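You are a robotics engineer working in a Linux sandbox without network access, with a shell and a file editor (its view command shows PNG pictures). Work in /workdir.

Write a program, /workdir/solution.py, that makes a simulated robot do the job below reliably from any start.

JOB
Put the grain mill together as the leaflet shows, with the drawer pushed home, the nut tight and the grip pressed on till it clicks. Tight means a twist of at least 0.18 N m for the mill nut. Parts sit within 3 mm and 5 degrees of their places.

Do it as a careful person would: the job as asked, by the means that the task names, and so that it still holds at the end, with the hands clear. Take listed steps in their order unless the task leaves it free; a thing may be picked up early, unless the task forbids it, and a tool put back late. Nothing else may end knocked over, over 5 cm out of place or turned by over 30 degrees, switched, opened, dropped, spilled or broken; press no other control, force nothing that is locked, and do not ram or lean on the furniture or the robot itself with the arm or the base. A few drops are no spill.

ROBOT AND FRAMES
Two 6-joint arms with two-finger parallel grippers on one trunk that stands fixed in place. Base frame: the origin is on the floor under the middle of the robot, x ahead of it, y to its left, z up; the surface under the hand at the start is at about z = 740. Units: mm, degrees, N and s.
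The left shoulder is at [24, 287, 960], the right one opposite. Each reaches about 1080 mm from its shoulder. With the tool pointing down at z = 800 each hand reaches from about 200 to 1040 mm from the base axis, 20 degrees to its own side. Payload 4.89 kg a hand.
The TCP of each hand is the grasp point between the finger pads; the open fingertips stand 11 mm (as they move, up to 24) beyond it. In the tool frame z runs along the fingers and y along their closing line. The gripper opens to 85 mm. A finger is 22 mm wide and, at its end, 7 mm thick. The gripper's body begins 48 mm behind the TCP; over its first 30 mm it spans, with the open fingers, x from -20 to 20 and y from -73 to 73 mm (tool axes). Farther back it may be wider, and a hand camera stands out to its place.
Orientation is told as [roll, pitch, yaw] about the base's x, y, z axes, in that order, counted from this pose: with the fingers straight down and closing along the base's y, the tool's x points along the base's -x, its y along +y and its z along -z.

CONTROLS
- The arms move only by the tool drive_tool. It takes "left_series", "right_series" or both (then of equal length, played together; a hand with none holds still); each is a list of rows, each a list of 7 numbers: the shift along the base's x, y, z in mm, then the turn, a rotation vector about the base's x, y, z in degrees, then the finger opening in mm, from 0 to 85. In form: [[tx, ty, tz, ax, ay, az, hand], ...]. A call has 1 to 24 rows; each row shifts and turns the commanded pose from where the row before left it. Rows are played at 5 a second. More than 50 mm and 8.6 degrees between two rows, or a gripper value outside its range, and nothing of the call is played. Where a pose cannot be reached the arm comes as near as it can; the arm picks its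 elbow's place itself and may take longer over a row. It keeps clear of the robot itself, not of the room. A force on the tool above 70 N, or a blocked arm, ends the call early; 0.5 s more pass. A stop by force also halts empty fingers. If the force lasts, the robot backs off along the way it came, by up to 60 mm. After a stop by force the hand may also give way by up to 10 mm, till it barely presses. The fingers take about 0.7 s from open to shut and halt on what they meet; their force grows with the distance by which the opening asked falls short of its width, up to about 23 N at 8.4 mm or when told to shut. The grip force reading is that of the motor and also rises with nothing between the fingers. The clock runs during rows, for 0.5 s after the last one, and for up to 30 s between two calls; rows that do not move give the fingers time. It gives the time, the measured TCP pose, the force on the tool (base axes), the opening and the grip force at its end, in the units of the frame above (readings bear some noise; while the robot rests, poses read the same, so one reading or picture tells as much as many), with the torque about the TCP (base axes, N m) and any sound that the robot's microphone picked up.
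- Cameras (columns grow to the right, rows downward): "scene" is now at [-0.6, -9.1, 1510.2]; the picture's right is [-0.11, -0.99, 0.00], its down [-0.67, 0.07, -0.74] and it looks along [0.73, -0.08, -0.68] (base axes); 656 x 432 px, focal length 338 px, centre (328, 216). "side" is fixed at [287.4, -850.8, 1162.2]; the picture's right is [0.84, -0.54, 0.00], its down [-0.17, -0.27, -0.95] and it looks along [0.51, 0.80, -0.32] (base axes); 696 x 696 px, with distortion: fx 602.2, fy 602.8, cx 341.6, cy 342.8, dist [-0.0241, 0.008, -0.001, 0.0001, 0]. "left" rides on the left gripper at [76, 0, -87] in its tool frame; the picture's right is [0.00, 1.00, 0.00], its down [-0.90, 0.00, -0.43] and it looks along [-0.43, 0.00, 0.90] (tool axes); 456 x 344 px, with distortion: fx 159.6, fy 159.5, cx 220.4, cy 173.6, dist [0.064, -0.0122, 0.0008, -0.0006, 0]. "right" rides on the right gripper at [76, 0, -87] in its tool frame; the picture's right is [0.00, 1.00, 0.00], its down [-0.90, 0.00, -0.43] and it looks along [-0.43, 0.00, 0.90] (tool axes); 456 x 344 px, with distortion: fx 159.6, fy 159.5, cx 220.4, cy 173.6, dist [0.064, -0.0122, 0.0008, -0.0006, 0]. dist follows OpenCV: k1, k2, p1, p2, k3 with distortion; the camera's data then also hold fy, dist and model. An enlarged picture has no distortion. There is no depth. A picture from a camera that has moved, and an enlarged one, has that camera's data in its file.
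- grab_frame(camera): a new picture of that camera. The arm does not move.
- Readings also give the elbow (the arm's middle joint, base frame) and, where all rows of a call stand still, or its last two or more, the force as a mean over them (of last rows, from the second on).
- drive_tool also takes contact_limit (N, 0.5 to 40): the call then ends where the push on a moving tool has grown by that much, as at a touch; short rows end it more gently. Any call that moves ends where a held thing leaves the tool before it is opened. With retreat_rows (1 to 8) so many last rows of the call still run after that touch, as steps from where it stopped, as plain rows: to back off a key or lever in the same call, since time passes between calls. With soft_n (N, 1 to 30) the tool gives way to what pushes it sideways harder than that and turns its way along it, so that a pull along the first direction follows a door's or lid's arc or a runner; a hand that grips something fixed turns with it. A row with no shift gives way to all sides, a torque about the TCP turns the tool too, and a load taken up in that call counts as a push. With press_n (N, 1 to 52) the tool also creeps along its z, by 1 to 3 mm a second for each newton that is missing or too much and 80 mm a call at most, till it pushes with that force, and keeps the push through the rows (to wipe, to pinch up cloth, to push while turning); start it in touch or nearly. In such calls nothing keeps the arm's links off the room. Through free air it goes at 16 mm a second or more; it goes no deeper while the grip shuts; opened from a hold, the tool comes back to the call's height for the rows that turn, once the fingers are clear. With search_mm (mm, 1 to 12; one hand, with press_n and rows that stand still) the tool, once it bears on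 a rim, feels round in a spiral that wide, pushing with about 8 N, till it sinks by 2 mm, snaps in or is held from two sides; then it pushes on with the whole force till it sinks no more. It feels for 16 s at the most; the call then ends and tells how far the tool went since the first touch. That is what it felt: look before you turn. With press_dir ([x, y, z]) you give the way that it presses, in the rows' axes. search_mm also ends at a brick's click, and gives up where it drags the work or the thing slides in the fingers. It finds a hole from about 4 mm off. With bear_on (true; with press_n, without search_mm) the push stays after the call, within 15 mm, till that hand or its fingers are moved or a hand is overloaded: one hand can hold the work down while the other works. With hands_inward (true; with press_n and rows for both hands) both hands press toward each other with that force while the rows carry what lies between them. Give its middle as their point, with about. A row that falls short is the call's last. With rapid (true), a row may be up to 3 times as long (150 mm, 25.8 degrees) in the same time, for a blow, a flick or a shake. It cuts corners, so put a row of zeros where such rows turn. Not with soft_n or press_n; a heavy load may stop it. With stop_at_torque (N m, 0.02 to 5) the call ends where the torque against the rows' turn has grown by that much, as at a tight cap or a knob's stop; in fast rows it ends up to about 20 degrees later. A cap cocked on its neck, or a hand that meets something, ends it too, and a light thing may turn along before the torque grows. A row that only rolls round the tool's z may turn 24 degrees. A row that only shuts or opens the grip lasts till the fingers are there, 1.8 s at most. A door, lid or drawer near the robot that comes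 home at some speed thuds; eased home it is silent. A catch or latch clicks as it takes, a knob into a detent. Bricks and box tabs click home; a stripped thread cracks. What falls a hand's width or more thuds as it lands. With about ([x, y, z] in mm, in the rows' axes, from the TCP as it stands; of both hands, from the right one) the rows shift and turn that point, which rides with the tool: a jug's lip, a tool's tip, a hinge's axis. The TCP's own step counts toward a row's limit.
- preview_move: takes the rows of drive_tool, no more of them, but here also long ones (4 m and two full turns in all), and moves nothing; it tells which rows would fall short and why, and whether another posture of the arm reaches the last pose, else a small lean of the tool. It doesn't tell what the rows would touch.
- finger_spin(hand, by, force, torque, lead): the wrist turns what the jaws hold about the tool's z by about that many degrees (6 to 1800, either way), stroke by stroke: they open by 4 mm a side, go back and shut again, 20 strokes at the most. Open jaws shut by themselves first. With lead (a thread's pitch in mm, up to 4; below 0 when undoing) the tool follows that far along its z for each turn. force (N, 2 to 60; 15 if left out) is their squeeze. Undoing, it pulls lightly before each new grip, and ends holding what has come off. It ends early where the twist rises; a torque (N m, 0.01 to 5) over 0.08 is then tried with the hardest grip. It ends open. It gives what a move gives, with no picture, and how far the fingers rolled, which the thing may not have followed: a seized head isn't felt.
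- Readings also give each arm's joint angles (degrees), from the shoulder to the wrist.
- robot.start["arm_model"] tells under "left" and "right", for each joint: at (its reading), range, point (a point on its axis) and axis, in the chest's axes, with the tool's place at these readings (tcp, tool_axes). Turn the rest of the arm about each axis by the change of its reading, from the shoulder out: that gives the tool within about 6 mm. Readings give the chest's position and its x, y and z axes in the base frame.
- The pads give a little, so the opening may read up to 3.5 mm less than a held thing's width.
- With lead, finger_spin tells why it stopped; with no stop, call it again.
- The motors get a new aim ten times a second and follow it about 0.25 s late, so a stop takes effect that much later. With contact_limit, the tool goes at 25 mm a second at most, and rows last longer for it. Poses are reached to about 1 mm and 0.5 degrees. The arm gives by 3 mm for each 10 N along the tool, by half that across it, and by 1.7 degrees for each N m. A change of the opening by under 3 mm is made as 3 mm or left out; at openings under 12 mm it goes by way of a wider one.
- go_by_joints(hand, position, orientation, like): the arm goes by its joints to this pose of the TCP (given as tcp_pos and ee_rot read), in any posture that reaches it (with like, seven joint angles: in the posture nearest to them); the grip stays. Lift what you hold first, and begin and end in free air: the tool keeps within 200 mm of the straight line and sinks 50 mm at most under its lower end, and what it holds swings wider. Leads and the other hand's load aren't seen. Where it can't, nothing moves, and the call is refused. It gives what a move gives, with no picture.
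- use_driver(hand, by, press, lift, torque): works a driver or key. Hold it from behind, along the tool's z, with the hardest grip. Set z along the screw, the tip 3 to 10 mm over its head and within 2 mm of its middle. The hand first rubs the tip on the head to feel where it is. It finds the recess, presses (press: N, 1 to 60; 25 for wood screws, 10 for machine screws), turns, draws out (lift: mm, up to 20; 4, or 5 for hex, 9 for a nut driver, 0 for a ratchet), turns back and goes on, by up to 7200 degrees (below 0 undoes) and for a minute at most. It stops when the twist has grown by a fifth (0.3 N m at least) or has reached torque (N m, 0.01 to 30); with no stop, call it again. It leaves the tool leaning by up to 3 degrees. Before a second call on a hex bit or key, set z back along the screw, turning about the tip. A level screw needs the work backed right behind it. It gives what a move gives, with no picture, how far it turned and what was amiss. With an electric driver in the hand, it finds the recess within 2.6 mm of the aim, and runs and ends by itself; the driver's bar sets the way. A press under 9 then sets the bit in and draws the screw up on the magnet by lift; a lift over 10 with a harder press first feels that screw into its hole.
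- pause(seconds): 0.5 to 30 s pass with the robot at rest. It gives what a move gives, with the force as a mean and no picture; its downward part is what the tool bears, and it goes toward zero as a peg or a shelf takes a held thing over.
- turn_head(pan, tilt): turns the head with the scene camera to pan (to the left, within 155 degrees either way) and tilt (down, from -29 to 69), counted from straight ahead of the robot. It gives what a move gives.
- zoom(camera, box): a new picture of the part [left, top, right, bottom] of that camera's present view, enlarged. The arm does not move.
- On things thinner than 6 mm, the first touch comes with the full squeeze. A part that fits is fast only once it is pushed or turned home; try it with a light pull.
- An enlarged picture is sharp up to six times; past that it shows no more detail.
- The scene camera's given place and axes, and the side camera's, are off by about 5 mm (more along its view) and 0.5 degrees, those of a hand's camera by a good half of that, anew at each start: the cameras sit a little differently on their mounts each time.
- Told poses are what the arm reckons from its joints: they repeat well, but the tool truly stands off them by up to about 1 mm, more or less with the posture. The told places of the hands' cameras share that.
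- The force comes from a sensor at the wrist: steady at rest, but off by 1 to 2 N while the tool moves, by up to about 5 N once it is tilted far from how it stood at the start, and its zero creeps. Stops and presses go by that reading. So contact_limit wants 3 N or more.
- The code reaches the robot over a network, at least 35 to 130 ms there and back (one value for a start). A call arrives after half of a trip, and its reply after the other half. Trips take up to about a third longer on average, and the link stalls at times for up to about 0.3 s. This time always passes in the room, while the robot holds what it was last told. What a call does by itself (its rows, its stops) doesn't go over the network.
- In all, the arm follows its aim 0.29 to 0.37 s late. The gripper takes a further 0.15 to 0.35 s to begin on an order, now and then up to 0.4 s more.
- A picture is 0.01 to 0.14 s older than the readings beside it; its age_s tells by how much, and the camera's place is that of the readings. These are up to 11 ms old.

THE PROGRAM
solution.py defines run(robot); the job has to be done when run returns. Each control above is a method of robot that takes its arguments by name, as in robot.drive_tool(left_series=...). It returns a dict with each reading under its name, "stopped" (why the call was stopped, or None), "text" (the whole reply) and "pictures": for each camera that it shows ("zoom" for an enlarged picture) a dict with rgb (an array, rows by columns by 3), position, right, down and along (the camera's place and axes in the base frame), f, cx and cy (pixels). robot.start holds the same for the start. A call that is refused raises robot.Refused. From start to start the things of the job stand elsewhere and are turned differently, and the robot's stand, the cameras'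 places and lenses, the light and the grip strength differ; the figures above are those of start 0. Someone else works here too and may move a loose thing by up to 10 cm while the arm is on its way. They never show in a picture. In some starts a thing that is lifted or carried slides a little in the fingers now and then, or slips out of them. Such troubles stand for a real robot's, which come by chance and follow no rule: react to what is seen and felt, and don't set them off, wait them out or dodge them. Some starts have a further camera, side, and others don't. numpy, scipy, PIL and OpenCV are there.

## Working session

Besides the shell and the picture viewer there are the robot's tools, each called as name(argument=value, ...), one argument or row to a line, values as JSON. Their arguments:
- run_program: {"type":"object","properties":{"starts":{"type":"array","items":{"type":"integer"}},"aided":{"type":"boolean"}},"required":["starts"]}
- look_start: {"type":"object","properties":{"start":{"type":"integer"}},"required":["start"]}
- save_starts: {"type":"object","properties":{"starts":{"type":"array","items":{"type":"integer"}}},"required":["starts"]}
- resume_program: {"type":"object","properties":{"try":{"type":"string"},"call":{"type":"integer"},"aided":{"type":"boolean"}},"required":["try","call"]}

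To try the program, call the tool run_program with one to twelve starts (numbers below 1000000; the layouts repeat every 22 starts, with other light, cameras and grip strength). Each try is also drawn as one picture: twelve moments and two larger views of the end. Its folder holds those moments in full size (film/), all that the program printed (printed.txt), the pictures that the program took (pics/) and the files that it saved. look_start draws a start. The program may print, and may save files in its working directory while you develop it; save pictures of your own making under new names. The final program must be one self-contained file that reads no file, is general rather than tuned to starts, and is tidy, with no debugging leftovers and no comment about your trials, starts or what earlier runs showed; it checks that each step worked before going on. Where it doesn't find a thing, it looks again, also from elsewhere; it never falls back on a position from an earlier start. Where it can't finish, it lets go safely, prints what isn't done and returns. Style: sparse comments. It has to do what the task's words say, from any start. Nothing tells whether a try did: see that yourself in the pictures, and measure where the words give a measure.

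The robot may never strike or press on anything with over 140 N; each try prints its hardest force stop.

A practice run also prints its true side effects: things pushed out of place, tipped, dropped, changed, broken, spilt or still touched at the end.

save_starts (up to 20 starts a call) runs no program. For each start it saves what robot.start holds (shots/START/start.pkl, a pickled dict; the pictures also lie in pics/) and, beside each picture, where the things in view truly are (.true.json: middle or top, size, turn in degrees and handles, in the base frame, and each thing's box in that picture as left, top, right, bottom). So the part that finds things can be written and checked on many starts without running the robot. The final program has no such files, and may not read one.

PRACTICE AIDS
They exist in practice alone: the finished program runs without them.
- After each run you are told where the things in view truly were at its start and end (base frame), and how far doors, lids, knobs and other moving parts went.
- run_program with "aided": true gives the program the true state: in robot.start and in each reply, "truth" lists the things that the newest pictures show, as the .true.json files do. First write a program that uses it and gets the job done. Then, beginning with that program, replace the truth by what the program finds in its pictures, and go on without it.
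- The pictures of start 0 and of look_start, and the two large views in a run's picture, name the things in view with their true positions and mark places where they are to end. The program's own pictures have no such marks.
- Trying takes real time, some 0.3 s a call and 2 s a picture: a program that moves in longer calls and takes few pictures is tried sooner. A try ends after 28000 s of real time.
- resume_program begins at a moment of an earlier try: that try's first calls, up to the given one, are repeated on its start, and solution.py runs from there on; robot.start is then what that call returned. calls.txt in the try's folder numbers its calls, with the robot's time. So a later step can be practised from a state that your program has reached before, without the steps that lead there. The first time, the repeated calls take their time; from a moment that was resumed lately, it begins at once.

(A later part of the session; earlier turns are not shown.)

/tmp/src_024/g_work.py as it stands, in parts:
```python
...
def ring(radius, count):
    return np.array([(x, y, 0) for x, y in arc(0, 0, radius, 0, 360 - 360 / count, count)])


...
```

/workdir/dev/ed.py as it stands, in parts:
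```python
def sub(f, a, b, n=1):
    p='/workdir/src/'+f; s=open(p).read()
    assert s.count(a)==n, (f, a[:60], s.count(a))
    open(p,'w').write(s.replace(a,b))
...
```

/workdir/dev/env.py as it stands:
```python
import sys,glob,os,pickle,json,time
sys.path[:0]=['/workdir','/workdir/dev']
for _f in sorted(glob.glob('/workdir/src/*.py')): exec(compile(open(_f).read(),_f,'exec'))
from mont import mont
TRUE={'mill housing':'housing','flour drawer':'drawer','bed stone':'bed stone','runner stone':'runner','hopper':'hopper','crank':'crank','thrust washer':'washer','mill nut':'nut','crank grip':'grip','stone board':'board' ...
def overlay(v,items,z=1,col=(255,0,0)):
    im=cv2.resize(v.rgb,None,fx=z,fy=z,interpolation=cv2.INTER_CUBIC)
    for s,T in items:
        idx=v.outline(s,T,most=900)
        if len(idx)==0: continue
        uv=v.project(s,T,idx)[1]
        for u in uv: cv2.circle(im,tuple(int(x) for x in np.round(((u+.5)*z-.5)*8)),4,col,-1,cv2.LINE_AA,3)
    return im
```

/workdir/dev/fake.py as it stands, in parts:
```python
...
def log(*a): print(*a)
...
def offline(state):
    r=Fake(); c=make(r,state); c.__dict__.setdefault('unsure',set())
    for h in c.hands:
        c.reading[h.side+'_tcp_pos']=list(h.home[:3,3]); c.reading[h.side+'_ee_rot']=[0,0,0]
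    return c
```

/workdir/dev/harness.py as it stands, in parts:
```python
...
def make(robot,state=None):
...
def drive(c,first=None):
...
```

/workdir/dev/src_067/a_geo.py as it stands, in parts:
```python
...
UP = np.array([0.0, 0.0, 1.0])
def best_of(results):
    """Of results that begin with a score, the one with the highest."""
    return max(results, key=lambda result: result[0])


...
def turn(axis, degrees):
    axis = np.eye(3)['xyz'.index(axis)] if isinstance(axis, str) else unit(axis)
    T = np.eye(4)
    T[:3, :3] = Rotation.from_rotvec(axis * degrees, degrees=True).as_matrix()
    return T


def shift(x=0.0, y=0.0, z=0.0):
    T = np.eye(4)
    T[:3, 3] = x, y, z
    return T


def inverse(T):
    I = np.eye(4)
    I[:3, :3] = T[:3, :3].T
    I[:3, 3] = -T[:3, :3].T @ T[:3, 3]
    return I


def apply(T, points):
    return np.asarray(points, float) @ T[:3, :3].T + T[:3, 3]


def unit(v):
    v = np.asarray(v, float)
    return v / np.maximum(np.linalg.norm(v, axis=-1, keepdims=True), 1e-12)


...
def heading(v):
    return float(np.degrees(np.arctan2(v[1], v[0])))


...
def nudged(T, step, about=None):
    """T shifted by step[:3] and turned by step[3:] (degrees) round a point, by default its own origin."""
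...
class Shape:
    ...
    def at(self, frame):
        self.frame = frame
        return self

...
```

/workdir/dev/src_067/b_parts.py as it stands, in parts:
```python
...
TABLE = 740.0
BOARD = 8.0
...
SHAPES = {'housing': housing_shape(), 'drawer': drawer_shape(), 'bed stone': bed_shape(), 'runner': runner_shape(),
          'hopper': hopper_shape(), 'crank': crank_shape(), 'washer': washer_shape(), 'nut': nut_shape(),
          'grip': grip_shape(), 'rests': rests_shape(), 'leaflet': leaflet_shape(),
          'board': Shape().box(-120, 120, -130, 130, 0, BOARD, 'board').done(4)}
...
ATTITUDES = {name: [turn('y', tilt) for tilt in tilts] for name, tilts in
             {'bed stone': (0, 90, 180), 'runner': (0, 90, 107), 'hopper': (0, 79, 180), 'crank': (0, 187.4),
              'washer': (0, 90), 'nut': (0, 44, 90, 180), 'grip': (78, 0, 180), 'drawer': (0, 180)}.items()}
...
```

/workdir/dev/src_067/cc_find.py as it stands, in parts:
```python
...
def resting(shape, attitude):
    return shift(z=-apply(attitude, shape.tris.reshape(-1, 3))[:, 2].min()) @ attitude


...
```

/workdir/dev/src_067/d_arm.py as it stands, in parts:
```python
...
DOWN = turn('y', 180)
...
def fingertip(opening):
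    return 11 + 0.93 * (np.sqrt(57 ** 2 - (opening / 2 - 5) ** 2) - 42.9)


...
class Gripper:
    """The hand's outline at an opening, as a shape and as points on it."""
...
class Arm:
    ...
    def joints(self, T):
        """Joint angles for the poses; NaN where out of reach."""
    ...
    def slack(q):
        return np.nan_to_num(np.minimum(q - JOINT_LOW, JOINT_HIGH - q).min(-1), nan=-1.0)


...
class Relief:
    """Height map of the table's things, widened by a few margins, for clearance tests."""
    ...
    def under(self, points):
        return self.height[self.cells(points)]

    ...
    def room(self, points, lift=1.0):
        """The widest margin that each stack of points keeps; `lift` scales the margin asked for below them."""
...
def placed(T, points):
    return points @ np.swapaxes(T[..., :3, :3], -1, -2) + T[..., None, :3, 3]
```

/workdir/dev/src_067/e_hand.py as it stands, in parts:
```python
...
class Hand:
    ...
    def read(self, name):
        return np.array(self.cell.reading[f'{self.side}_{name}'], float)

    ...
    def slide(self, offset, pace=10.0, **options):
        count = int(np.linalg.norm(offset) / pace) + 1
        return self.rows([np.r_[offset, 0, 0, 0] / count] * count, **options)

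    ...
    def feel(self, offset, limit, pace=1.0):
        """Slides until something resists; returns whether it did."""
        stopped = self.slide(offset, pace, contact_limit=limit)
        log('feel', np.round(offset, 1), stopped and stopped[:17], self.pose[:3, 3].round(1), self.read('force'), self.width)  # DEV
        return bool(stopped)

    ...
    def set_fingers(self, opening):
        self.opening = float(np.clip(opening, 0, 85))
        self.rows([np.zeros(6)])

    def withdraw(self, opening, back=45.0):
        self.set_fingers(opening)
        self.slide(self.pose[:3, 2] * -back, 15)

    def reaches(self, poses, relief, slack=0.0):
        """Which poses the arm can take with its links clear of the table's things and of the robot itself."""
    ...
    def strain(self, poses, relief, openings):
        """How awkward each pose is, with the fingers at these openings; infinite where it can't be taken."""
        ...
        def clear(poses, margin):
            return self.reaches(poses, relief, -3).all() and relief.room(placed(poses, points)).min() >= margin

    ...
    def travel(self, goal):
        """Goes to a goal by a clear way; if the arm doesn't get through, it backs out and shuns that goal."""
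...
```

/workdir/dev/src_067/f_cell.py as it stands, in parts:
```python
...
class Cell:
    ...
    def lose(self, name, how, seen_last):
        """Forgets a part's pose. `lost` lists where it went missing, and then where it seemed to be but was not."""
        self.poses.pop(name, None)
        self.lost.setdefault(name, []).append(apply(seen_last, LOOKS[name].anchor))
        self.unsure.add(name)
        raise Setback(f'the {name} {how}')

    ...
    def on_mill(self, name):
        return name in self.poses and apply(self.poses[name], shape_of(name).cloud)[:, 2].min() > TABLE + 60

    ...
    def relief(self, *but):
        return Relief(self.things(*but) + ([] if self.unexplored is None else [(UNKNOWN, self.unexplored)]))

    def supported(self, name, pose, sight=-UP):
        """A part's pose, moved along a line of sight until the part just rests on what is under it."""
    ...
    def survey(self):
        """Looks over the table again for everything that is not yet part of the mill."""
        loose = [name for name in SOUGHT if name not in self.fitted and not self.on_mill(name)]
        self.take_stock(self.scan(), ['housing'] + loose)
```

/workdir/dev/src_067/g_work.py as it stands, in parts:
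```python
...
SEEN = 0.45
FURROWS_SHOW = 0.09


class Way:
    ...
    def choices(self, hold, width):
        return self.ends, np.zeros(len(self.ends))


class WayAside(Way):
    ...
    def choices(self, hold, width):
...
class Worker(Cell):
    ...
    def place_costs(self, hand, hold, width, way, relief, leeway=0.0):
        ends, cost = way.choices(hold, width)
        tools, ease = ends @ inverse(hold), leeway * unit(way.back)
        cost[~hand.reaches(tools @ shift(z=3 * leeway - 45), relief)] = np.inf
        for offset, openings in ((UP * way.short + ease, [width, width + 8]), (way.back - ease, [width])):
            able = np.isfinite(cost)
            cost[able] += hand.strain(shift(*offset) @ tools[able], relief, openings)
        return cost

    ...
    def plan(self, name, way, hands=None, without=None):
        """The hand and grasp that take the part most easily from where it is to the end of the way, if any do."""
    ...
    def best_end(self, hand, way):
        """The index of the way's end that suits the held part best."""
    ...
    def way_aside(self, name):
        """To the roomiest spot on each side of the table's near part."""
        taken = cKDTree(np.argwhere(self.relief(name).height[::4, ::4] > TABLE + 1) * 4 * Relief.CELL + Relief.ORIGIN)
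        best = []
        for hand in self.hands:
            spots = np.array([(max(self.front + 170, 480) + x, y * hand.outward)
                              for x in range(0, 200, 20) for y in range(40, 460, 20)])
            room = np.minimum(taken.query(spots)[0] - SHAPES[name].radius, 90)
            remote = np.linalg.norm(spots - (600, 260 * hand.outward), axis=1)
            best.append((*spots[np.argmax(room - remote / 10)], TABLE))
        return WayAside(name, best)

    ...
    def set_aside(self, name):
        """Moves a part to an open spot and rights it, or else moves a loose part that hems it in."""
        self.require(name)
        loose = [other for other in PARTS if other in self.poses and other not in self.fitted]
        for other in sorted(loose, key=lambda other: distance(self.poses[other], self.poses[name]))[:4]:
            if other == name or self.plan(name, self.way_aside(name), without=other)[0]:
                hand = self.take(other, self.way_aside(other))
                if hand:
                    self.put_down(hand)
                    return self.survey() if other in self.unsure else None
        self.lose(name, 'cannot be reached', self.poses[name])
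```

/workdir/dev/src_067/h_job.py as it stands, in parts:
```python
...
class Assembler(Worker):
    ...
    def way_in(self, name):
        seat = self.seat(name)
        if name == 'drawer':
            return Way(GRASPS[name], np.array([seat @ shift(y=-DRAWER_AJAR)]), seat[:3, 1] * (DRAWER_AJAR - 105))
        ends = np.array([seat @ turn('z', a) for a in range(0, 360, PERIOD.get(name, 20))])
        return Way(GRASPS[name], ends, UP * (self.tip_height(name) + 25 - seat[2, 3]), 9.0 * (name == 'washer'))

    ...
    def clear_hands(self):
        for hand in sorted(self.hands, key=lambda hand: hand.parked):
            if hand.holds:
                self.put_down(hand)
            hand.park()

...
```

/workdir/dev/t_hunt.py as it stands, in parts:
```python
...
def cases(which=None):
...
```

```bash
cd /workdir && cat dev/fake.py | head -60; cat src/d_arm.py | sed -n 95,193p
```

```text
exec(open('/workdir/dev/harness.py').read())
class Fake:
    class Refused(Exception): pass
    def __init__(s,k=0): s.start=dict(pickle.load(open(f'/workdir/shots/{k}/start.pkl','rb')))
def log(*a): print(*a)
def snap(*a): pass
def offline(state):
    r=Fake(); c=make(r,state); c.__dict__.setdefault('unsure',set())
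    for h in c.hands:
        c.reading[h.side+'_tcp_pos']=list(h.home[:3,3]); c.reading[h.side+'_ee_rot']=[0,0,0]
    return c

    def links(self, q):
        bearing, lift, elbow, pitch, swing, roll = np.moveaxis(np.radians(q), -1, 0)[..., None]
        u, v = self.plane(self.sign * bearing[..., 0])
        knee = self.shoulder + self.upper * (np.sin(lift) * u + np.cos(lift) * UP)
        end = knee + self.fore * (np.sin(lift + elbow) * u + np.cos(lift + elbow) * UP)
        a = np.cos(pitch - lift - elbow) * u + np.sin(pitch - lift - elbow) * UP
        z = np.sin(swing) * np.cross(v, a) + self.sign * np.cos(swing) * v
        x = -np.cos(roll) * a - np.sin(self.sign * roll) * np.cross(z, a)
        return knee, end, v, a, x, z

    def pose(self, q):
        _, end, v, a, x, z = self.links(q)
        T = np.zeros(np.shape(q)[:-1] + (4, 4))
        T[..., :3, :] = np.stack([x, np.cross(z, x), z, end + self.offset * v + self.wrist * a + self.tool * z], -1)
        T[..., 3, 3] = 1
        return T

    def balls(self, q):
        """Centres of balls of radius BALL that cover the forearm and the wrist."""
        knee, end, v, a, _, z = self.links(q)
        first = end + self.offset * v
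        second = first + self.wrist * a
        rods = ((knee, end, 8), (end - 25 * self.sign * v, first, 5), (first - 25 * a, second, 4),
                (second - 25 * z, second + 40 * z, 3))
        return np.stack([p + (e - p) * t for p, e, n in rods for t in np.linspace(0, 1, n)], -2)

    @staticmethod
    def slack(q):
        return np.nan_to_num(np.minimum(q - JOINT_LOW, JOINT_HIGH - q).min(-1), nan=-1.0)


BALL = 52.0


class Relief:
    """Height map of the table's things, widened by a few margins, for clearance tests."""
    CELL, ORIGIN, SIZE = 1.5, np.array([150.0, -900.0]), (800, 1200)
    MARGINS = (2.0, 5.0, 10.0, 20.0)

    def __init__(self, things):
        height = np.full(self.SIZE, TABLE, np.float32)
        tris = np.vstack([np.empty((0, 3, 3))] + [apply(T, s.tris[s.normals @ T[2, :3] > 1e-3]) for s, T in things])
        cells = np.round((tris[..., 1::-1] - self.ORIGIN[::-1]) / self.CELL * 16).astype(np.int32)
        tops = tris[..., 2].max(1)
        for i in np.argsort(tops):
            cv2.fillConvexPoly(height, cells[i], float(tops[i]), cv2.LINE_8, 4)
        self.height = height

    @cached_property
    def wide(self):
        return [self.widened(self.height, m / self.CELL) for m in self.MARGINS]

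    @cached_property
    def domes(self):
        coarse = cv2.dilate(self.height, np.ones((5, 5), np.uint8))[::4, ::4]
        return np.max([self.widened(coarse, r / (4 * self.CELL)) + np.sqrt(BALL ** 2 - max(r - 12, 0) ** 2)
                       for r in (24, 36, 48, 60)], 0)

    @staticmethod
    def widened(height, cells):
        size = 2 * max(1, round(cells)) + 1
        return cv2.dilate(height, cv2.getStructuringElement(cv2.MORPH_ELLIPSE, (size, size)))

    def cells(self, points, step=1):
        ij = np.nan_to_num((points[..., :2] - self.ORIGIN) / (self.CELL * step) + 0.5).astype(int)
        return np.clip(ij[..., 0], 0, self.SIZE[0] // step - 1), np.clip(ij[..., 1], 0, self.SIZE[1] // step - 1)

    def under(self, points):
        return self.height[self.cells(points)]

    def buries(self, points):
        """Whether much of a part would lie inside other things."""
        return np.mean(points[:, 2] < self.under(points) - 15) > 0.25

    def room(self, points, lift=1.0):
        """The widest margin that each stack of points keeps; `lift` scales the margin asked for below them."""
        ij, room = self.cells(points), np.zeros(points.shape[:-2])
        if not points.shape[-2]:
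            return room + self.MARGINS[-1]
        for margin, height in zip(self.MARGINS, self.wide):
            room = np.where((points[..., 2] - height[ij]).min(-1) >= max(lift * margin, 0.7), margin, room)
        return room

    def rise_needed(self, points):
        """How far each stack of points has to rise to pass safely; below zero where it could sink."""
        return (self.wide[2][self.cells(points)] + 16 - points[..., 2]).max(-1)

    def ball_room(self, centres):
        return (centres[..., 2] - self.domes[self.cells(centres, 4)]).min(-1)


def least_distance(a, b):
    """Between two sets of points, for stacks of sets."""
    return np.linalg.norm(a[..., :, None, :] - b[..., None, :, :], axis=-1).min((-1, -2))


def placed(T, points):
    return points @ np.swapaxes(T[..., :3, :3], -1, -2) + T[..., None, :3, 3]
```

```bash
cd /workdir && P=runs/068_start87/pics; python mont.py /tmp/m.png 4 400 $P/416_*.png $P/418_*.png $P/422_*.png $P/425_*.png $P/429_*.png $P/431_*.png $P/440_*.png $P/493_*.png $P/495_*.png $P/498_*.png $P/500_*.png $P/550_*.png $P/552_*.png $P/646_*.png $P/648_*.png $P/651_*.png && sed -n 1,94p src/d_arm.py
```

```text
# ---------------------------------------------------------------- the robot's body

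DOWN = turn('y', 180)
CAMERA = shift(76, 0, -87) @ turn('y', -25.5) @ turn('z', 90)
JOINT_LOW = np.array([-100, -45, 14, -50, 14, -173.0])
JOINT_HIGH = np.array([100, 100, 155, 260, 166, 173.0])

# The corners of the hand that a folded wrist brings near the forearm.
HAND_CORNERS = np.array([(0, 71, -91), (0, -71, -91), (92, 0, -104), (-50, 0, -109.0)])


def fingertip(opening):
    return 11 + 0.93 * (np.sqrt(57 ** 2 - (opening / 2 - 5) ** 2) - 42.9)


def gripper_shape(opening):
    tip, gap = fingertip(opening), opening / 2
    knuckle = np.array([np.interp(opening, [0, 40, 85], v) for v in ([53, 59, 64], [-60, -73, -84])])
    s = Shape()

    def link(a, b, half, width):
        across = half * unit([a[1] - b[1], b[0] - a[0]])
        reach = half * unit(np.subtract(b, a))
        s.prism([a - reach - across, b + reach - across, b + reach + across, a - reach + across], -width, width, 'dark')

    side_on = np.array([[0, 0, 1, 0], [1, 0, 0, 0], [0, 1, 0, 0], [0, 0, 0, 1.0]])
    for half_turn in (0, 180):
        s.at(turn('z', half_turn))
        s.prism([(-11, gap), (11, gap), (11, gap + 7), (-11, gap + 7)], tip - 38, tip - 2, 'dark')
        s.box(-9, 9, gap, gap + 7, tip - 2, tip, 'dark').box(-7.5, 7.5, gap + 7, gap + 13, tip - 38, tip - 6, 'dark')
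        s.at(turn('z', half_turn) @ side_on)
        link((gap + 8, tip - 41), (gap + 24, tip - 46), 7, 14)
        link((gap + 24, tip - 46), knuckle, 7, 14)
        link((gap + 8, tip - 41), (13, -75), 6, 19.5)
    s.at(side_on).prism([(-41, -100), (41, -100), (41, -78), (15, -47), (-15, -47), (-41, -78)], -18, 18, 'dark')
    s.at(np.eye(4)).lathe([(0, -200), (39, -200), (39, -97), (0, -97)], 'dark', 16)
    s.box(-55, -32, -20, 20, -119, -80, 'dark')
    return s.at(CAMERA).box(-14, 14, -14, 14, -26, -0.5, 'dark').box(-6, 6, 14, 60, -26, -10, 'dark').done(6)


class Gripper:
    """The hand's outline at an opening, as a shape and as points on it."""
    made = {}

    def __init__(self, opening):
        self.shape = gripper_shape(opening)
        points = np.vstack([self.shape.dots, self.shape.skin])
        cell = np.where(points[:, 2:] > -25, 5.0, 11.0)
        keys = np.c_[np.floor(points / cell), cell]
        self.points = points[np.unique(keys, axis=0, return_index=True)[1]]
        self.is_finger = self.points[:, 2] > fingertip(opening) - 34

    @classmethod
    def at(cls, opening):
        opening = int(np.clip(round(opening), 0, 85))
        if opening not in cls.made:
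            cls.made[opening] = cls(opening)
        return cls.made[opening]


class Arm:
    """Kinematics of one arm, elbow up. Poses and joint sets may come in stacks."""

    def __init__(self, start, side):
        model = start['arm_model'][side]
        points, across = np.array(model['point']), np.array(model['axis'][1])
        flat = points - np.outer(points @ across, across)
        self.sign = -1.0 if side == 'left' else 1.0
        self.shoulder = points[0] + start['chest position']
        self.upper, self.fore = np.linalg.norm(flat[3] - flat[1]), np.linalg.norm(flat[4] - flat[3])
        self.wrist = abs((points[6] - points[4]) @ np.array(model['axis'][5]))
        self.offset = (points[6] - points[0]) @ across
        self.tool = abs((np.array(model['tcp']) - points[5]) @ np.array(model['axis'][6]))

    @staticmethod
    def plane(bearing):
        c, s, zero = np.cos(bearing), np.sin(bearing), np.zeros_like(bearing)
        return np.stack([c, s, zero], -1), np.stack([-s, c, zero], -1)

    def joints(self, T):
        """Joint angles for the poses; NaN where out of reach."""
        x, z = T[..., :3, 0], T[..., :3, 2]
        w = T[..., :3, 3] - self.tool * z - self.shoulder
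        with np.errstate(invalid='ignore'):
            bearing = np.arctan2(w[..., 1], w[..., 0]) - np.arcsin(self.offset / np.hypot(w[..., 0], w[..., 1]))
            u, v = self.plane(bearing)
            a = unit(np.cross(z, v))
            r, h = ((w - self.wrist * a) * u).sum(-1), (w - self.wrist * a)[..., 2]
            elbow = np.arccos((r ** 2 + h ** 2 - self.upper ** 2 - self.fore ** 2) / (2 * self.upper * self.fore))
        lift = np.arctan2(r, h) - np.arctan2(self.fore * np.sin(elbow), self.upper + self.fore * np.cos(elbow))
        pitch = lift + elbow + np.arctan2(a[..., 2], (a * u).sum(-1))
        swing = np.arccos(np.clip(self.sign * (z * v).sum(-1), -1, 1))
        roll = np.arctan2(-(np.cross(a, x) * z).sum(-1), -(a * x).sum(-1))
        return np.degrees(np.stack([self.sign * bearing, lift, elbow, pitch, swing, self.sign * roll], -1))
```

View /tmp/m.png

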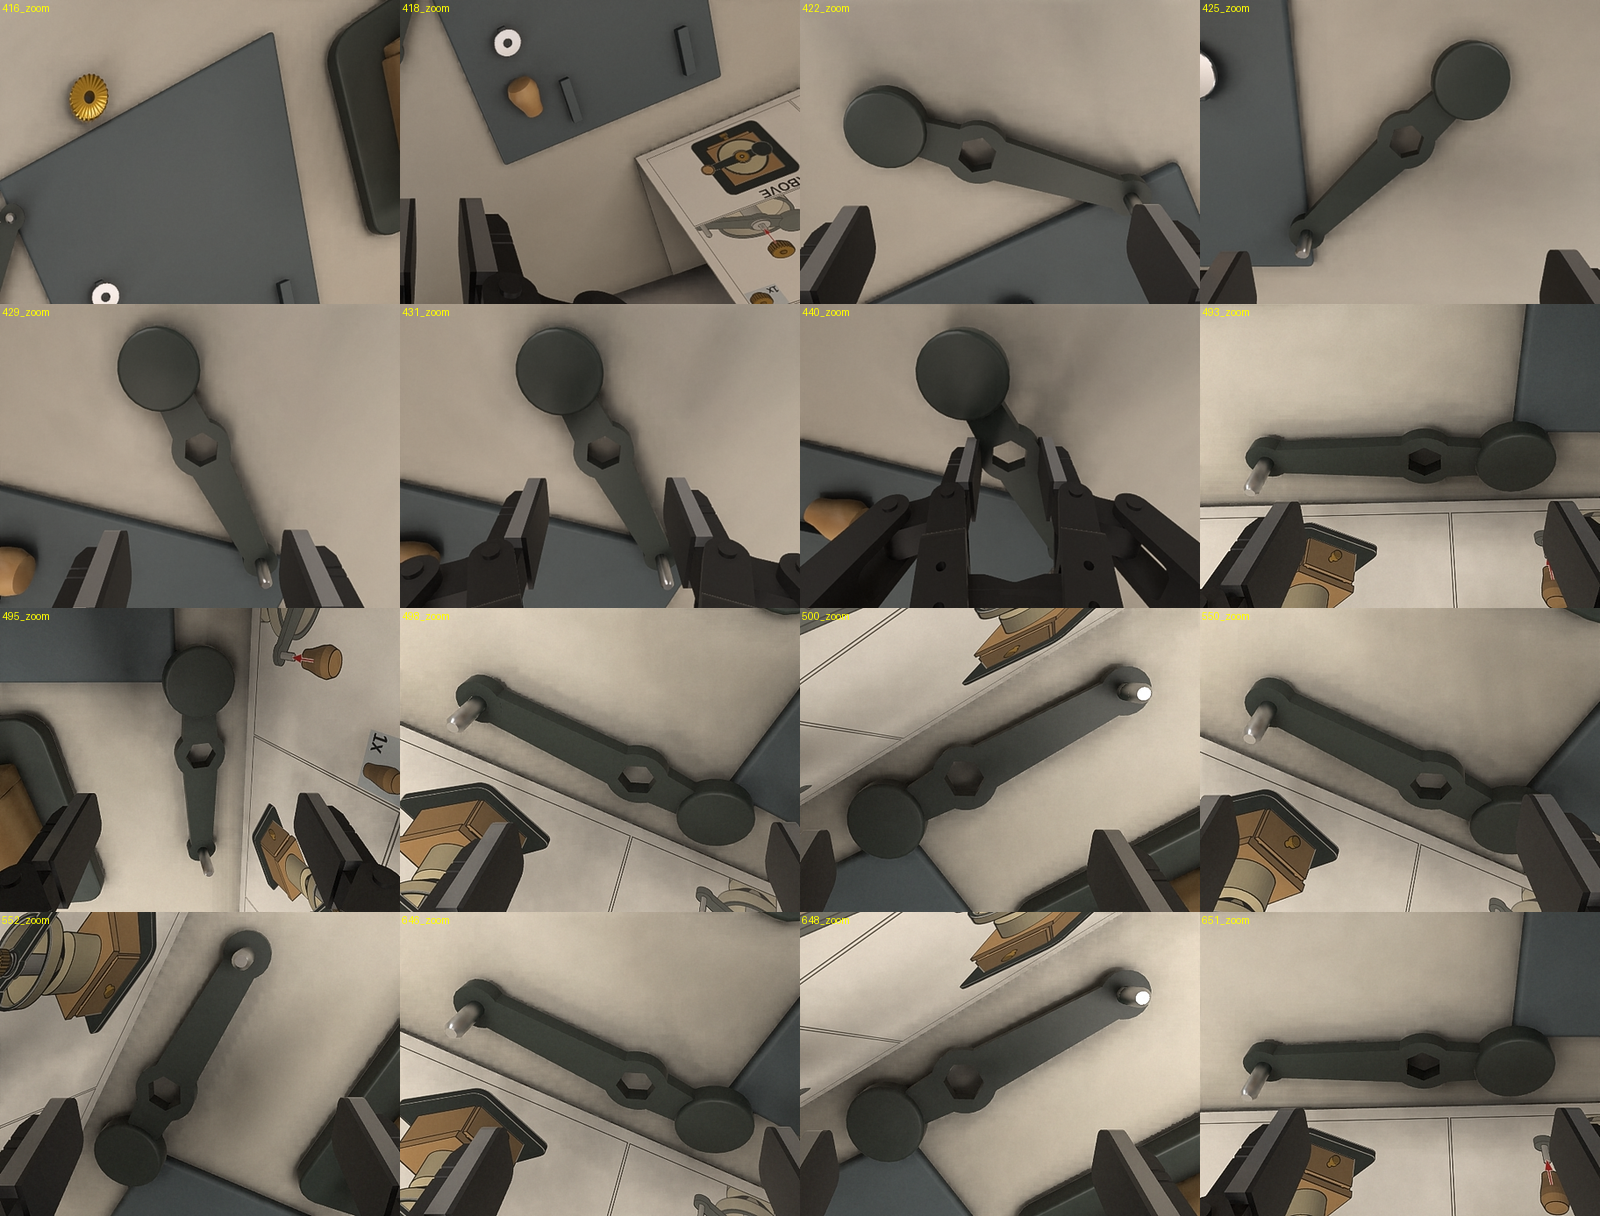

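```bash
cd /workdir && cat dev/t_cover2.py; cat > dev/t87.py <<'E'
exec(open('/workdir/dev/fake.py').read())
c=offline('/workdir/runs/069_start87/state_setback363.pkl')
h=c.hands[1]
print({k:(T[:3,3].round(),round(heading(T[:3,0]))) for k,T in c.poses.items()})
print(h.holds,h.hold.round(2),h.held_width)
way=c.way_in('crank'); relief=c.relief()
ends,cost=way.choices(h.hold,h.held_width); tools=ends@inverse(h.hold)
print('joints',h.arm.joints(tools), h.reaches(tools@shift(z=9-45),relief))
ease=3*unit(way.back)
for off,op in ((ease,[h.held_width,h.held_width+8]),(way.back-ease,[h.held_width])):
    T=shift(*off)@tools
    print(off,h.strain(T,relief,op),h.reaches(T,relief,1),h.arm.slack(h.arm.joints(T)))
    for o in op:
        g=Gripper.at(o); print(o,relief.room(placed(T,g.points[g.is_finger]),0),relief.room(placed(T,g.points[~g.is_finger]),0.5))
E
python dev/t87.py
```

```text
exec(open('/workdir/dev/fake.py').read())
def log(*a): pass
import glob
name=sys.argv[1]; N=int(sys.argv[2]); kinds=sys.argv[3].split(','); rng=np.random.default_rng(1); verbose=len(sys.argv)>4
t0=time.time(); sh=SHAPES[name]; res={k:[0,0,0] for k in kinds}
for run in ('035_start49','035_start52','031_start26','032_start45'):
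    c=offline(f"/workdir/runs/{run}/state_before_{name.replace(' ','_')}.pkl"); T0=c.poses.pop(name); src=T0[:3,3]; mill=c.poses['housing']; rel=c.relief()
    for kind in kinds:
        n=0; tries=0
        while n<N and tries<20000:
            tries+=1
            lie=rng.integers(len(ATTITUDES[name])) if rng.random()<0.4 and kind!='moved' else 0
            T=turn('z',rng.uniform(0,360))@ATTITUDES[name][lie]; T=resting(sh,shift(*-apply(T,sh.middle))@T)
            if kind=='moved': p=src+np.r_[rng.uniform(-100,100,2),0]
            if kind=='leaflet':
                p=apply(c.poses['leaflet'],(rng.uniform(-220,220),-99-sh.radius-rng.uniform(-10,25),0))
                if p[0]>1000: continue
            if kind=='mill':
                p=apply(mill@turn('z',90*rng.integers(4)),(rng.uniform(-80,80),55+sh.radius*rng.uniform(0.2,1.3),0))
            if p[0]<c.front+20: continue
            T=shift(p[0],p[1],TABLE)@T; P=apply(T,sh.cloud); rise=(rel.under(P)-P[:,2]).max()
            if rise>17: continue
            T=shift(z=rise)@T
            if kind!='mill' and rel.under(apply(T,sh.middle)[None])[0]<TABLE+rise-2: continue
            n+=1; res[kind][0]+=1; c.poses[name]=T
            if c.plan(name,c.way_in(name))[0]: res[kind][1]+=1; continue
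            h,g=c.plan(name,c.way_aside(name))
            if h is None and not any(c.plan(name,c.way_aside(name),without=o)[0] for o in sorted([o for o in PARTS if o in c.poses and o not in c.fitted and o!=name],key=lambda o:distance(c.poses[o],T))[:1] if distance(c.poses[o],T)<150):
                res[kind][2]+=1
                if verbose: print(run,kind,'lie',lie,'mill',apply(inverse(mill)@T,sh.middle).round(),'leaf',apply(inverse(c.poses['leaflet'])@T,sh.middle).round(),T[:3,3].round(),(inverse(mill)@T)[:3,2].round(2),flush=True)
        c.poses.pop(name,None)
print(name,'total/direct/unreachable',res,round(time.time()-t0))
{'housing': (array([626., -14., 743.]), -87), 'board:1': (array([ 653., -262.,  740.]), 90), 'board:2': (array([654., 220., 740.]), 90), 'leaflet': (array([931., -31., 740.]), -88), 'rests': (array([ 654., -262.,  740.]), -90), 'nut': (array([ 503., -288.,  740.]), 0), 'grip': (array([ 732., -330.,  758.]), -170), 'washer': (array([ 654., -332.,  756.]), 0), 'drawer': (array([577., -17., 757.]), -86), 'bed stone': (array([626., -14., 827.]), -87), 'runner': (array([626., -14., 847.]), 153), 'hopper': (array([626., -14., 824.]), -7)}
crank [[ 0.9   0.44  0.01 -0.24]
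 [ 0.44 -0.9   0.02 -1.18]
 [ 0.01 -0.01 -1.   13.83]
 [ 0.    0.    0.    1.  ]] 30.4
joints [[ 24.71  31.5   79.67 110.16  90.41 -94.76]] [ True]
[0. 0. 3.] [inf] [ True] [65.44]
30.4 [0.] [10.]
38.4 [5.] [10.]
[ 0.   0.  44.8] [0.] [ True] [61.84]
30.4 [20.] [20.]
```

```bash
cd /workdir && sed -n 1,110p src/a_geo.py && grep -n "def done" -A28 src/a_geo.py && cat dev/ed.py
```

```text
"""Assembles the grain mill: finds each part by fitting its shape to the hand cameras' pictures, plans a
clear grasp and path, fits the part by sight and touch, and checks it before going on."""
import contextlib
import itertools
from collections import namedtuple
from functools import cached_property, lru_cache, partial

import cv2
import numpy as np
from scipy.ndimage import grey_closing
from scipy.spatial import cKDTree
from scipy.spatial.transform import Rotation

UP = np.array([0.0, 0.0, 1.0])


def best_of(results):
    """Of results that begin with a score, the one with the highest."""
    return max(results, key=lambda result: result[0])


# ---------------------------------------------------------------- poses

def turn(axis, degrees):
    axis = np.eye(3)['xyz'.index(axis)] if isinstance(axis, str) else unit(axis)
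    T = np.eye(4)
    T[:3, :3] = Rotation.from_rotvec(axis * degrees, degrees=True).as_matrix()
    return T


def shift(x=0.0, y=0.0, z=0.0):
    T = np.eye(4)
    T[:3, 3] = x, y, z
    return T


def inverse(T):
    I = np.eye(4)
    I[:3, :3] = T[:3, :3].T
    I[:3, 3] = -T[:3, :3].T @ T[:3, 3]
    return I


def apply(T, points):
    return np.asarray(points, float) @ T[:3, :3].T + T[:3, 3]


def unit(v):
    v = np.asarray(v, float)
    return v / np.maximum(np.linalg.norm(v, axis=-1, keepdims=True), 1e-12)


def wrap(angle, period=360.0):
    return (angle + period / 2) % period - period / 2


def alike(A, B, millimetres, degrees):
    return distance(A, B) <= millimetres and np.linalg.norm(twist_between(A, B)) <= degrees


def heading(v):
    return float(np.degrees(np.arctan2(v[1], v[0])))


def angle_between(a, b):
    return float(np.degrees(np.arccos(np.clip(unit(a) @ unit(b), -1, 1))))


def twist_between(A, B):
    return Rotation.from_matrix(B[:3, :3] @ A[:3, :3].T).as_rotvec(degrees=True)


def distance(A, B):
    return float(np.linalg.norm(A[:3, 3] - B[:3, 3]))


def nudged(T, step, about=None):
    """T shifted by step[:3] and turned by step[3:] (degrees) round a point, by default its own origin."""
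    about = T[:3, 3] if about is None else about
    D = np.eye(4)
    D[:3, :3] = Rotation.from_rotvec(step[3:], degrees=True).as_matrix()
    D[:3, 3] = about + step[:3] - D[:3, :3] @ about
    return D @ T


# ---------------------------------------------------------------- shapes

class Shape:
    """Coloured triangles, and edges that each know the normals of their two faces."""

    def __init__(self):
        self.tris, self.paint, self.edges = [], [], []
        self.frame = np.eye(4)

    def at(self, frame):
        self.frame = frame
        return self

    def face(self, corners, paint):
        corners = apply(self.frame, corners)
        for i in range(1, len(corners) - 1):
            self.tris.append(corners[[0, i, i + 1]])
            self.paint.append(paint)
        return self

    def edge(self, a, b, n1, n2, sharp=True):
        R = self.frame[:3, :3]
        self.edges.append([*apply(self.frame, a), *apply(self.frame, b), *R @ n1, *R @ n2, sharp])

    def wall(self, outline, z0, z1, paint, rims=(True, True)):
152:    def done(self, spacing=2.0):
153-        tris, edges = np.array(self.tris), np.array(self.edges, float)
154-        cross = np.cross(tris[:, 1] - tris[:, 0], tris[:, 2] - tris[:, 0])
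155-        area = np.linalg.norm(cross, axis=1) / 2
156-        real = area > 1e-6
157-        self.tris, self.normals, area = tris[real], unit(cross[real]), area[real]
158-        self.paint = np.array(self.paint)[real]
159-
160-        length = np.linalg.norm(edges[:, 3:6] - edges[:, :3], axis=1)
161-        counts = np.maximum(1, np.round(length / spacing)).astype(int)
162-        self.owner = np.repeat(np.arange(len(edges)), counts)
163-        self.along = np.concatenate([(np.arange(c) + 0.5) / c for c in counts])[:, None]
164-        e = edges[self.owner]
165-        self.dots = e[:, :3] + self.along * (e[:, 3:6] - e[:, :3])
166-        self.tangents, self.sides = unit(e[:, 3:6] - e[:, :3]), e[:, 6:12].reshape(-1, 2, 3)
167-        self.sharp, self.span = e[:, 12] > 0, (length / counts)[self.owner]
168-
169-        rng = np.random.default_rng(0)
170-        count = int(np.clip(area.sum() / 20, 600, 3000))
171-        marks = (np.arange(count) + 0.5) / count * area.sum()
172-        self.skin_face = rng.permutation(np.searchsorted(np.cumsum(area), marks))
173-        self.skin = np.einsum('nk,nkj->nj', rng.dirichlet(np.ones(3), count), self.tris[self.skin_face])
174-        corners = self.tris.reshape(-1, 3)
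175-        self.low, self.high = corners.min(0), corners.max(0)
176-        self.middle = (self.low + self.high) / 2
177-        self.radius = float(np.linalg.norm(corners - self.middle, axis=1).max())
178-        cloud = np.vstack([corners, self.dots, self.skin])
179-        self.cloud = cloud[np.unique(np.floor(cloud / 5).astype(int), axis=0, return_index=True)[1]]
180-        return self
def sub(f, a, b, n=1):
    p='/workdir/src/'+f; s=open(p).read()
    assert s.count(a)==n, (f, a[:60], s.count(a))
    open(p,'w').write(s.replace(a,b))
def between(f, a, b, new):
    p='/workdir/src/'+f; s=open(p).read(); i=s.index(a); j=s.index(b,i) if b else len(s)
    open(p,'w').write(s[:i]+new+s[j:])
```

```bash
cd /workdir && cat > /tmp/e1.py <<'E'
exec(open('/workdir/dev/ed.py').read())
sub('g_work.py', "for offset, openings in ((UP * way.short + ease, [width, width + 8]), (way.back - ease, [width])):",
                 "for offset, openings in ((UP * way.short + ease, [width + leeway, width + 8]), (way.back - ease, [width])):")
sub('d_arm.py', '''    def buries(self, points):''', '''    def gaps(self, points, height):
        """How far each point is, on the level, from whatever stands higher than this over the table."""
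        taken = np.argwhere(self.height[::4, ::4] > TABLE + height) * 4 * self.CELL + self.ORIGIN
        return cKDTree(taken).query(points[..., :2])[0]

    def buries(self, points):''')
sub('g_work.py', '''        taken = cKDTree(np.argwhere(self.relief(name).height[::4, ::4] > TABLE + 1) * 4 * Relief.CELL + Relief.ORIGIN)
        best = []
''', '''        relief, best = self.relief(name), []
''')
sub('g_work.py', "taken.query(spots)[0] - SHAPES", "relief.gaps(spots, 1) - SHAPES")
sub('g_work.py', '''        self.lose(name, 'cannot be reached', self.poses[name])
''', '''        if not self.on_mill(name):
            self.rake_out(name)
        self.lose(name, 'cannot be reached', self.poses[name])

    def pushes(self, name, count=6000):
        """Random level pushes on a part with shut fingers: the hand's first and last poses, the part's last poses,
        and how much room each push gains."""
        pose, relief, rng = self.poses[name], self.relief(name), np.random.default_rng(int(self.reading['time_s']))
        points, tips = apply(pose, SHAPES[name].cloud), Gripper.at(0).points[Gripper.at(0).is_finger]
        middle, touches = points.mean(0), points[rng.integers(len(points), size=count)]
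        ways, leans = ring(1, 36)[rng.integers(36, size=(2, count))]
        starts = np.array([turn(axis, rng.uniform(0, 40)) @ turn('z', rng.uniform(0, 360)) @ DOWN for axis in leans])
        starts[:, :3, 3] = touches - ways * rng.uniform(12, 30, (count, 1)) - starts[:, :3, 2] * fingertip(0)
        starts[:, 2, 3] += touches[:, 2] - 2.5 - placed(starts, tips)[..., 2].min(1)
        ends = starts.copy()
        ends[:, :3, 3] += ways * (PUSH + 14)
        # Pushed off its middle, a part turns and goes less far.
        spread, lever = ((points - middle)[:, :2] ** 2).sum(1).mean(), np.cross(touches - middle, ways)[:, 2:]
        steps = PUSH * np.c_[ways * spread, UP * np.degrees(lever)] / (spread + lever ** 2)
        moved = np.array([nudged(pose, step, middle) for step in steps])
        outlines = placed(moved, SHAPES[name].cloud[::3])
        sunk = np.maximum(relief.under(outlines) - outlines[..., 2] - 2, 0)
        room = np.minimum(relief.gaps(outlines[:, ::4], 3 * BOARD).mean(1), outlines[..., 0].min(1) - self.front)
        toppling = (touches[:, 2] - points[:, 2].min()) / 4
        return starts, ends, moved, np.minimum(room, 120) - toppling - sunk.max(1) - 20 * sunk.mean(1)

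    def best_push(self, name):
        """The hand, and of `pushes` the first and last pose and the part's last pose, that serve best."""
        (starts, ends, moved, merits), relief, others = self.pushes(name), self.relief(), self.relief(name)
        results = []
        for hand in self.hands:
            scores = merits.copy()
            for poses, scene in ((starts, relief), (starts @ shift(z=-20), relief), (starts @ shift(z=-45), relief),
                                 (ends, others), ((starts + ends) / 2, others), (ends @ shift(z=-45), others)):
                able = np.isfinite(scores)
                scores[able] -= hand.strain(poses[able], scene, [0])
            results.append((scores.max(), hand, scores.argmax()))
        score, hand, k = best_of(results)
        log('push', name, round(score, 1), hand.side, starts[k][:3, 2:].T.round(2), (ends[k] - starts[k])[:3, 3].round())  # DEV
        return hand if np.isfinite(score) else None, starts[k], ends[k], moved[k]

    def rake_out(self, name):
        """Pushes a part that no grasp reaches toward open table, if the shut fingers can get behind it."""
        hand, start, end, moved = self.best_push(name)
        if hand:
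            hand.set_fingers(0)
            hand.travel(start @ shift(z=-45))
            if hand.feel(start[:3, 2] * 38, 5, 4) or hand.feel(start[:3, 3] - UP * 2 - hand.pose[:3, 3], 4, 1.2):
                hand.slide(UP * 1.2)
            hand.feel((end - start)[:3, 3], 10, 4)
            hand.slide((start - end)[:3, 3] / 12)
            hand.withdraw(0)
            self.lost.pop(name, None)
            self.lose(name, 'had to be pushed clear', moved)
''')
sub('g_work.py', "FURROWS_SHOW = 0.09\n", "FURROWS_SHOW = 0.09\nPUSH = 50.0\n")
E
python /tmp/e1.py && grep -n "def ring" -A4 src/*.py && cat > dev/t87.py <<'E'
exec(open('/workdir/dev/fake.py').read())
c=offline('/workdir/runs/069_start87/state_setback363.pkl')
h=c.hands[1]
print(c.best_end(h,c.way_in('crank')))
h.holds=None
name='crank'; sh=SHAPES[name]
T=turn('z',-89)@turn('y',3.5)
T=shift(802,40,758)@T@shift(*-sh.middle); T=c.supported(name,T); c.poses[name]=T
print(apply(T,sh.cloud)[:,2].min(), c.plan(name,c.way_aside(name)))
for t in range(4):
    c.reading['time_s']=t
    t0=time.time(); hand,s,e,m=c.best_push(name); print(time.time()-t0, apply(inverse(T)@s,(0,0,fingertip(0))).round(), apply(m,sh.middle).round(), heading(m[:3,0]))
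    c.poses[name]=c.supported(name,m); print(c.plan(name,c.way_in(name))[0] is not None, c.plan(name,c.way_aside(name))[0] is not None); c.poses[name]=T
E
python dev/t87.py
```

```text
src/a_geo.py:199:def ring(radius, count):
src/a_geo.py-200-    return np.array([(x, y, 0) for x, y in arc(0, 0, radius, 0, 360 - 360 / count, count)])
src/a_geo.py-201-
src/a_geo.py-202-
src/a_geo.py-203-def rounded_square(half, radius):
0
plan crank WayAside 20.2 left (array([ 0.12,  0.11, -0.99]), array([ 4., -0., 24.]), np.float64(16.1))
740.0 (<__main__.Hand object at 0x7f99c49b5be0>, Grasp(frame=array([[-0.9 ,  0.44, -0.04,  5.06],
       [ 0.43,  0.9 ,  0.12, -4.4 ],
       [ 0.09,  0.09, -0.99, 23.91],
       [ 0.  ,  0.  ,  0.  ,  1.  ]]), settled=array([[-0.9 ,  0.44, -0.08,  5.82],
       [ 0.44,  0.9 ,  0.04, -2.84],
       [ 0.09,  0.  , -1.  , 23.99],
       [ 0.  ,  0.  ,  0.  ,  1.  ]]), width=31, opening=39, cost=np.float64(16.143595367934676)))
push crank 65.6 left [[  0.    -0.    -1.  ]
 [808.18  68.53 779.38]] [-49.  41.   0.]
1.2371325492858887 [-14.   7.   9.] [770.  70. 760.] -73.7500717308795
plan crank Way 3.6 left (array([-0.02,  0.06, -1.  ]), array([ 0., -0., 24.]), 2.0)
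plan crank WayAside 2.4 left (array([-0.02,  0.06, -1.  ]), array([ 0., -0., 24.]), 2.0)
True True
push crank 47.6 left [[  0.57  -0.21  -0.79]
 [808.06 143.84 775.29]] [-32. -55.   0.]
1.291191816329956 [-84.  22.   5.] [787.   6. 760.] -66.79884533738202
plan crank Way 3.9 left (array([-0.02,  0.06, -1.  ]), array([ 0., -0., 24.]), 2.0)
plan crank WayAside 2.3 left (array([-0.02,  0.06, -1.  ]), array([ 0.,  0., 18.]), 0.3)
True True
push crank 58.1 left [[ -0.     0.31  -0.95]
 [793.42  70.79 780.78]] [-32.  55.   0.]
1.1577136516571045 [-25.  -8.  11.] [779.  83. 760.] -83.75437738234935
plan crank Way 4.0 left (array([-0.01,  0.06, -1.  ]), array([ 0., -0., 24.]), 2.0)
plan crank WayAside 2.8 left (array([-0.01,  0.06, -1.  ]), array([ 0., -0., 24.]), 2.0)
True True
push crank 63.2 left [[  0.02   0.1   -0.99]
 [818.4   66.58 779.44]] [-55.  32.   0.]
1.1204991340637207 [-15.  17.   9.] [770.  62. 760.] -69.0174906998539
plan crank Way 3.6 left (array([-0.02,  0.06, -1.  ]), array([ 0., -0., 24.]), 2.0)
plan crank WayAside 2.4 left (array([-0.02,  0.06, -1.  ]), array([ 0., -0., 24.]), 2.0)
True True
```

```bash
cd /workdir && cat > dev/t_rake.py <<'E'
exec(open('/workdir/dev/fake.py').read())
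def log(*a): pass
N=int(sys.argv[2]); kinds=['leaflet','mill']; cases=[]
for name in sys.argv[1].split(','):
  rng=np.random.default_rng(1)
  t0=time.time(); sh=SHAPES[name]; res={k:[0,0,0,0] for k in kinds}
  for run in ('069_start87','035_start52','032_start45'):
    c=offline(f"/workdir/runs/{run}/state_before_{name.replace(' ','_')}.pkl"); T0=c.poses.pop(name); mill=c.poses['housing']; rel=c.relief()
    for kind in kinds:
        n=0; tries=0
        while n<N and tries<20000:
            tries+=1
            lie=rng.integers(len(ATTITUDES[name])) if rng.random()<0.4 else 0
            T=turn('z',rng.uniform(0,360))@ATTITUDES[name][lie]; T=resting(sh,shift(*-apply(T,sh.middle))@T)
            if kind=='leaflet':
                L=c.poses['leaflet']; reach=apply(inverse(L)@shift(*L[:3,3])@T,sh.cloud)[:,1].max()
                p=apply(L,(rng.uniform(-180,180),-99-reach-rng.uniform(0,15),0))
                if p[0]>1000: continue
            if kind=='mill':
                M=mill@turn('z',90*rng.integers(4)); reach=-apply(inverse(M)@shift(*M[:3,3])@T,sh.cloud)[:,1].min()
                p=apply(M,(rng.uniform(-70,70),rng.choice([60,86])+reach+rng.uniform(0,8),0))
            if p[0]<c.front+20: continue
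            T=shift(p[0],p[1],TABLE)@T; P=apply(T,sh.cloud); rise=(rel.under(P)-P[:,2]).max()
            if rise>17: continue
            T=shift(z=rise)@T
            if rel.under(apply(T,sh.middle)[None])[0]<TABLE+rise-2: continue
            n+=1; res[kind][0]+=1; c.poses[name]=T
            if c.plan(name,c.way_aside(name))[0]: continue
            res[kind][1]+=1; cases.append((run,name,T)); out=''
            for k in range(3):
                c.reading['time_s']=k
                hand,s,e,m=c.best_push(name)
                if not hand: out+='-'; continue
                c.poses[name]=m
                if c.plan(name,c.way_aside(name))[0]: out+='Y'; res[kind][2]+=1; break
                out+='n'
            print(run,kind,'lie',lie,'mill',apply(inverse(mill)@T,sh.middle).round(),'leaf',apply(inverse(c.poses['leaflet'])@T,sh.middle).round(),T[:3,3].round(),out,flush=True)
        c.poses.pop(name,None)
  print(name,'total/unreachable/freed',res,round(time.time()-t0),flush=True)
pickle.dump(cases,open('/workdir/dev/rake_cases_'+sys.argv[1].replace(' ','_').replace(',','_')+'.pkl','wb'))
E
timeout 560 python dev/t_rake.py crank,washer,nut,grip 4
```

```text
crank total/unreachable/freed {'leaflet': [12, 0, 0, 0], 'mill': [12, 0, 0, 0]} 90
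069_start87 mill lie 0 mill [-35. -75.  15.] leaf [ -60. -382.   19.] [548.  18. 755.] nY
069_start87 mill lie 1 mill [ 2. 70. 26.] leaf [ -27. -236.   29.] [693. -10. 768.] ---
035_start52 mill lie 1 mill [ 73. -46.  26.] leaf [  68. -518.   26.] [599. -79. 767.] Y
washer total/unreachable/freed {'leaflet': [12, 0, 0, 0], 'mill': [12, 3, 2, 0]} 29
069_start87 leaflet lie 1 mill [ 46. 187.  10.] leaf [  14. -119.   13.] [813. -43. 746.] Y
nut total/unreachable/freed {'leaflet': [12, 1, 1, 0], 'mill': [12, 0, 0, 0]} 26
grip total/unreachable/freed {'leaflet': [12, 0, 0, 0], 'mill': [12, 0, 0, 0]} 14
```

```bash
cd /workdir && cat > solution.py <<'E'
exec(open('/workdir/dev/harness.py').read())
def run(robot):
    c=make(robot,'/workdir/runs/069_start87/state_setback363.pkl')
    for h in c.hands: h.holds=None; h.opening=min(85,h.width)
    c.lost['crank']=[np.array([640.,-12,990])]; c.unsure.add('crank'); c.missed.clear()
    def first(c):
        c.clear_hands(); c.survey()
    drive(c,first)
E
```

```text
(no output)
```

resume_program(
  try="068_start87",
  call=405,
  aided=true,
)

```text
start 87: the program ran to its end; ended at 1434 s after 309 calls; force stops 0; side effects: none; picture: runs/070_start87/film.png
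truly, at the start (base frame, mm): mill housing middle [662.0, -13.0, 841.0], turned -86.0 degrees; bed stone middle [532.0, 137.0, 758.0], turned -76.0 degrees; runner stone middle [580.0, 280.0, 790.0], turned -90.0 degrees; hopper middle [688.0, 197.0, 795.0], turned 108.0 degrees; crank middle [763.0, -209.0, 771.0], turned 73.0 degrees; thrust washer middle [655.0, -330.0, 758.0], turned -90.0 degrees; flour drawer middle [603.0, -215.0, 774.0], turned -90.0 degrees; crank grip middle [713.0, -329.0, 761.0], turned 6.0 degrees; mill nut middle [505.0, -286.0, 748.0], turned 22.0 degrees; crank board middle [655.0, -260.0, 748.0], turned -90.0 degrees; stone board middle [655.0, 220.0, 744.0], turned -90.0 degrees
truly, at the end (base frame, mm): mill housing middle [624.0, -12.0, 841.0], turned -84.0 degrees; bed stone middle [625.0, -12.0, 834.0], turned -84.0 degrees; runner stone middle [625.0, -12.0, 886.0], turned -144.0 degrees; hopper middle [624.0, -13.0, 868.0], turned -58.0 degrees; crank middle [626.0, -26.0, 935.0], turned -85.0 degrees; thrust washer middle [624.0, -12.0, 929.0], turned -56.0 degrees; flour drawer middle [608.0, -14.0, 780.0], turned -84.0 degrees; crank grip middle [632.0, -97.0, 948.0], turned 60.0 degrees; mill nut middle [624.0, -12.0, 939.0], turned -29.0 degrees
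truly, parts that move: light switch rocker turns from -7 (shut) to 7 (open) degrees: -7 at the start, -7 to -7 on the way, -7 at the end
Setback: the crank had to be pushed clear.
DONE 1433.9
```

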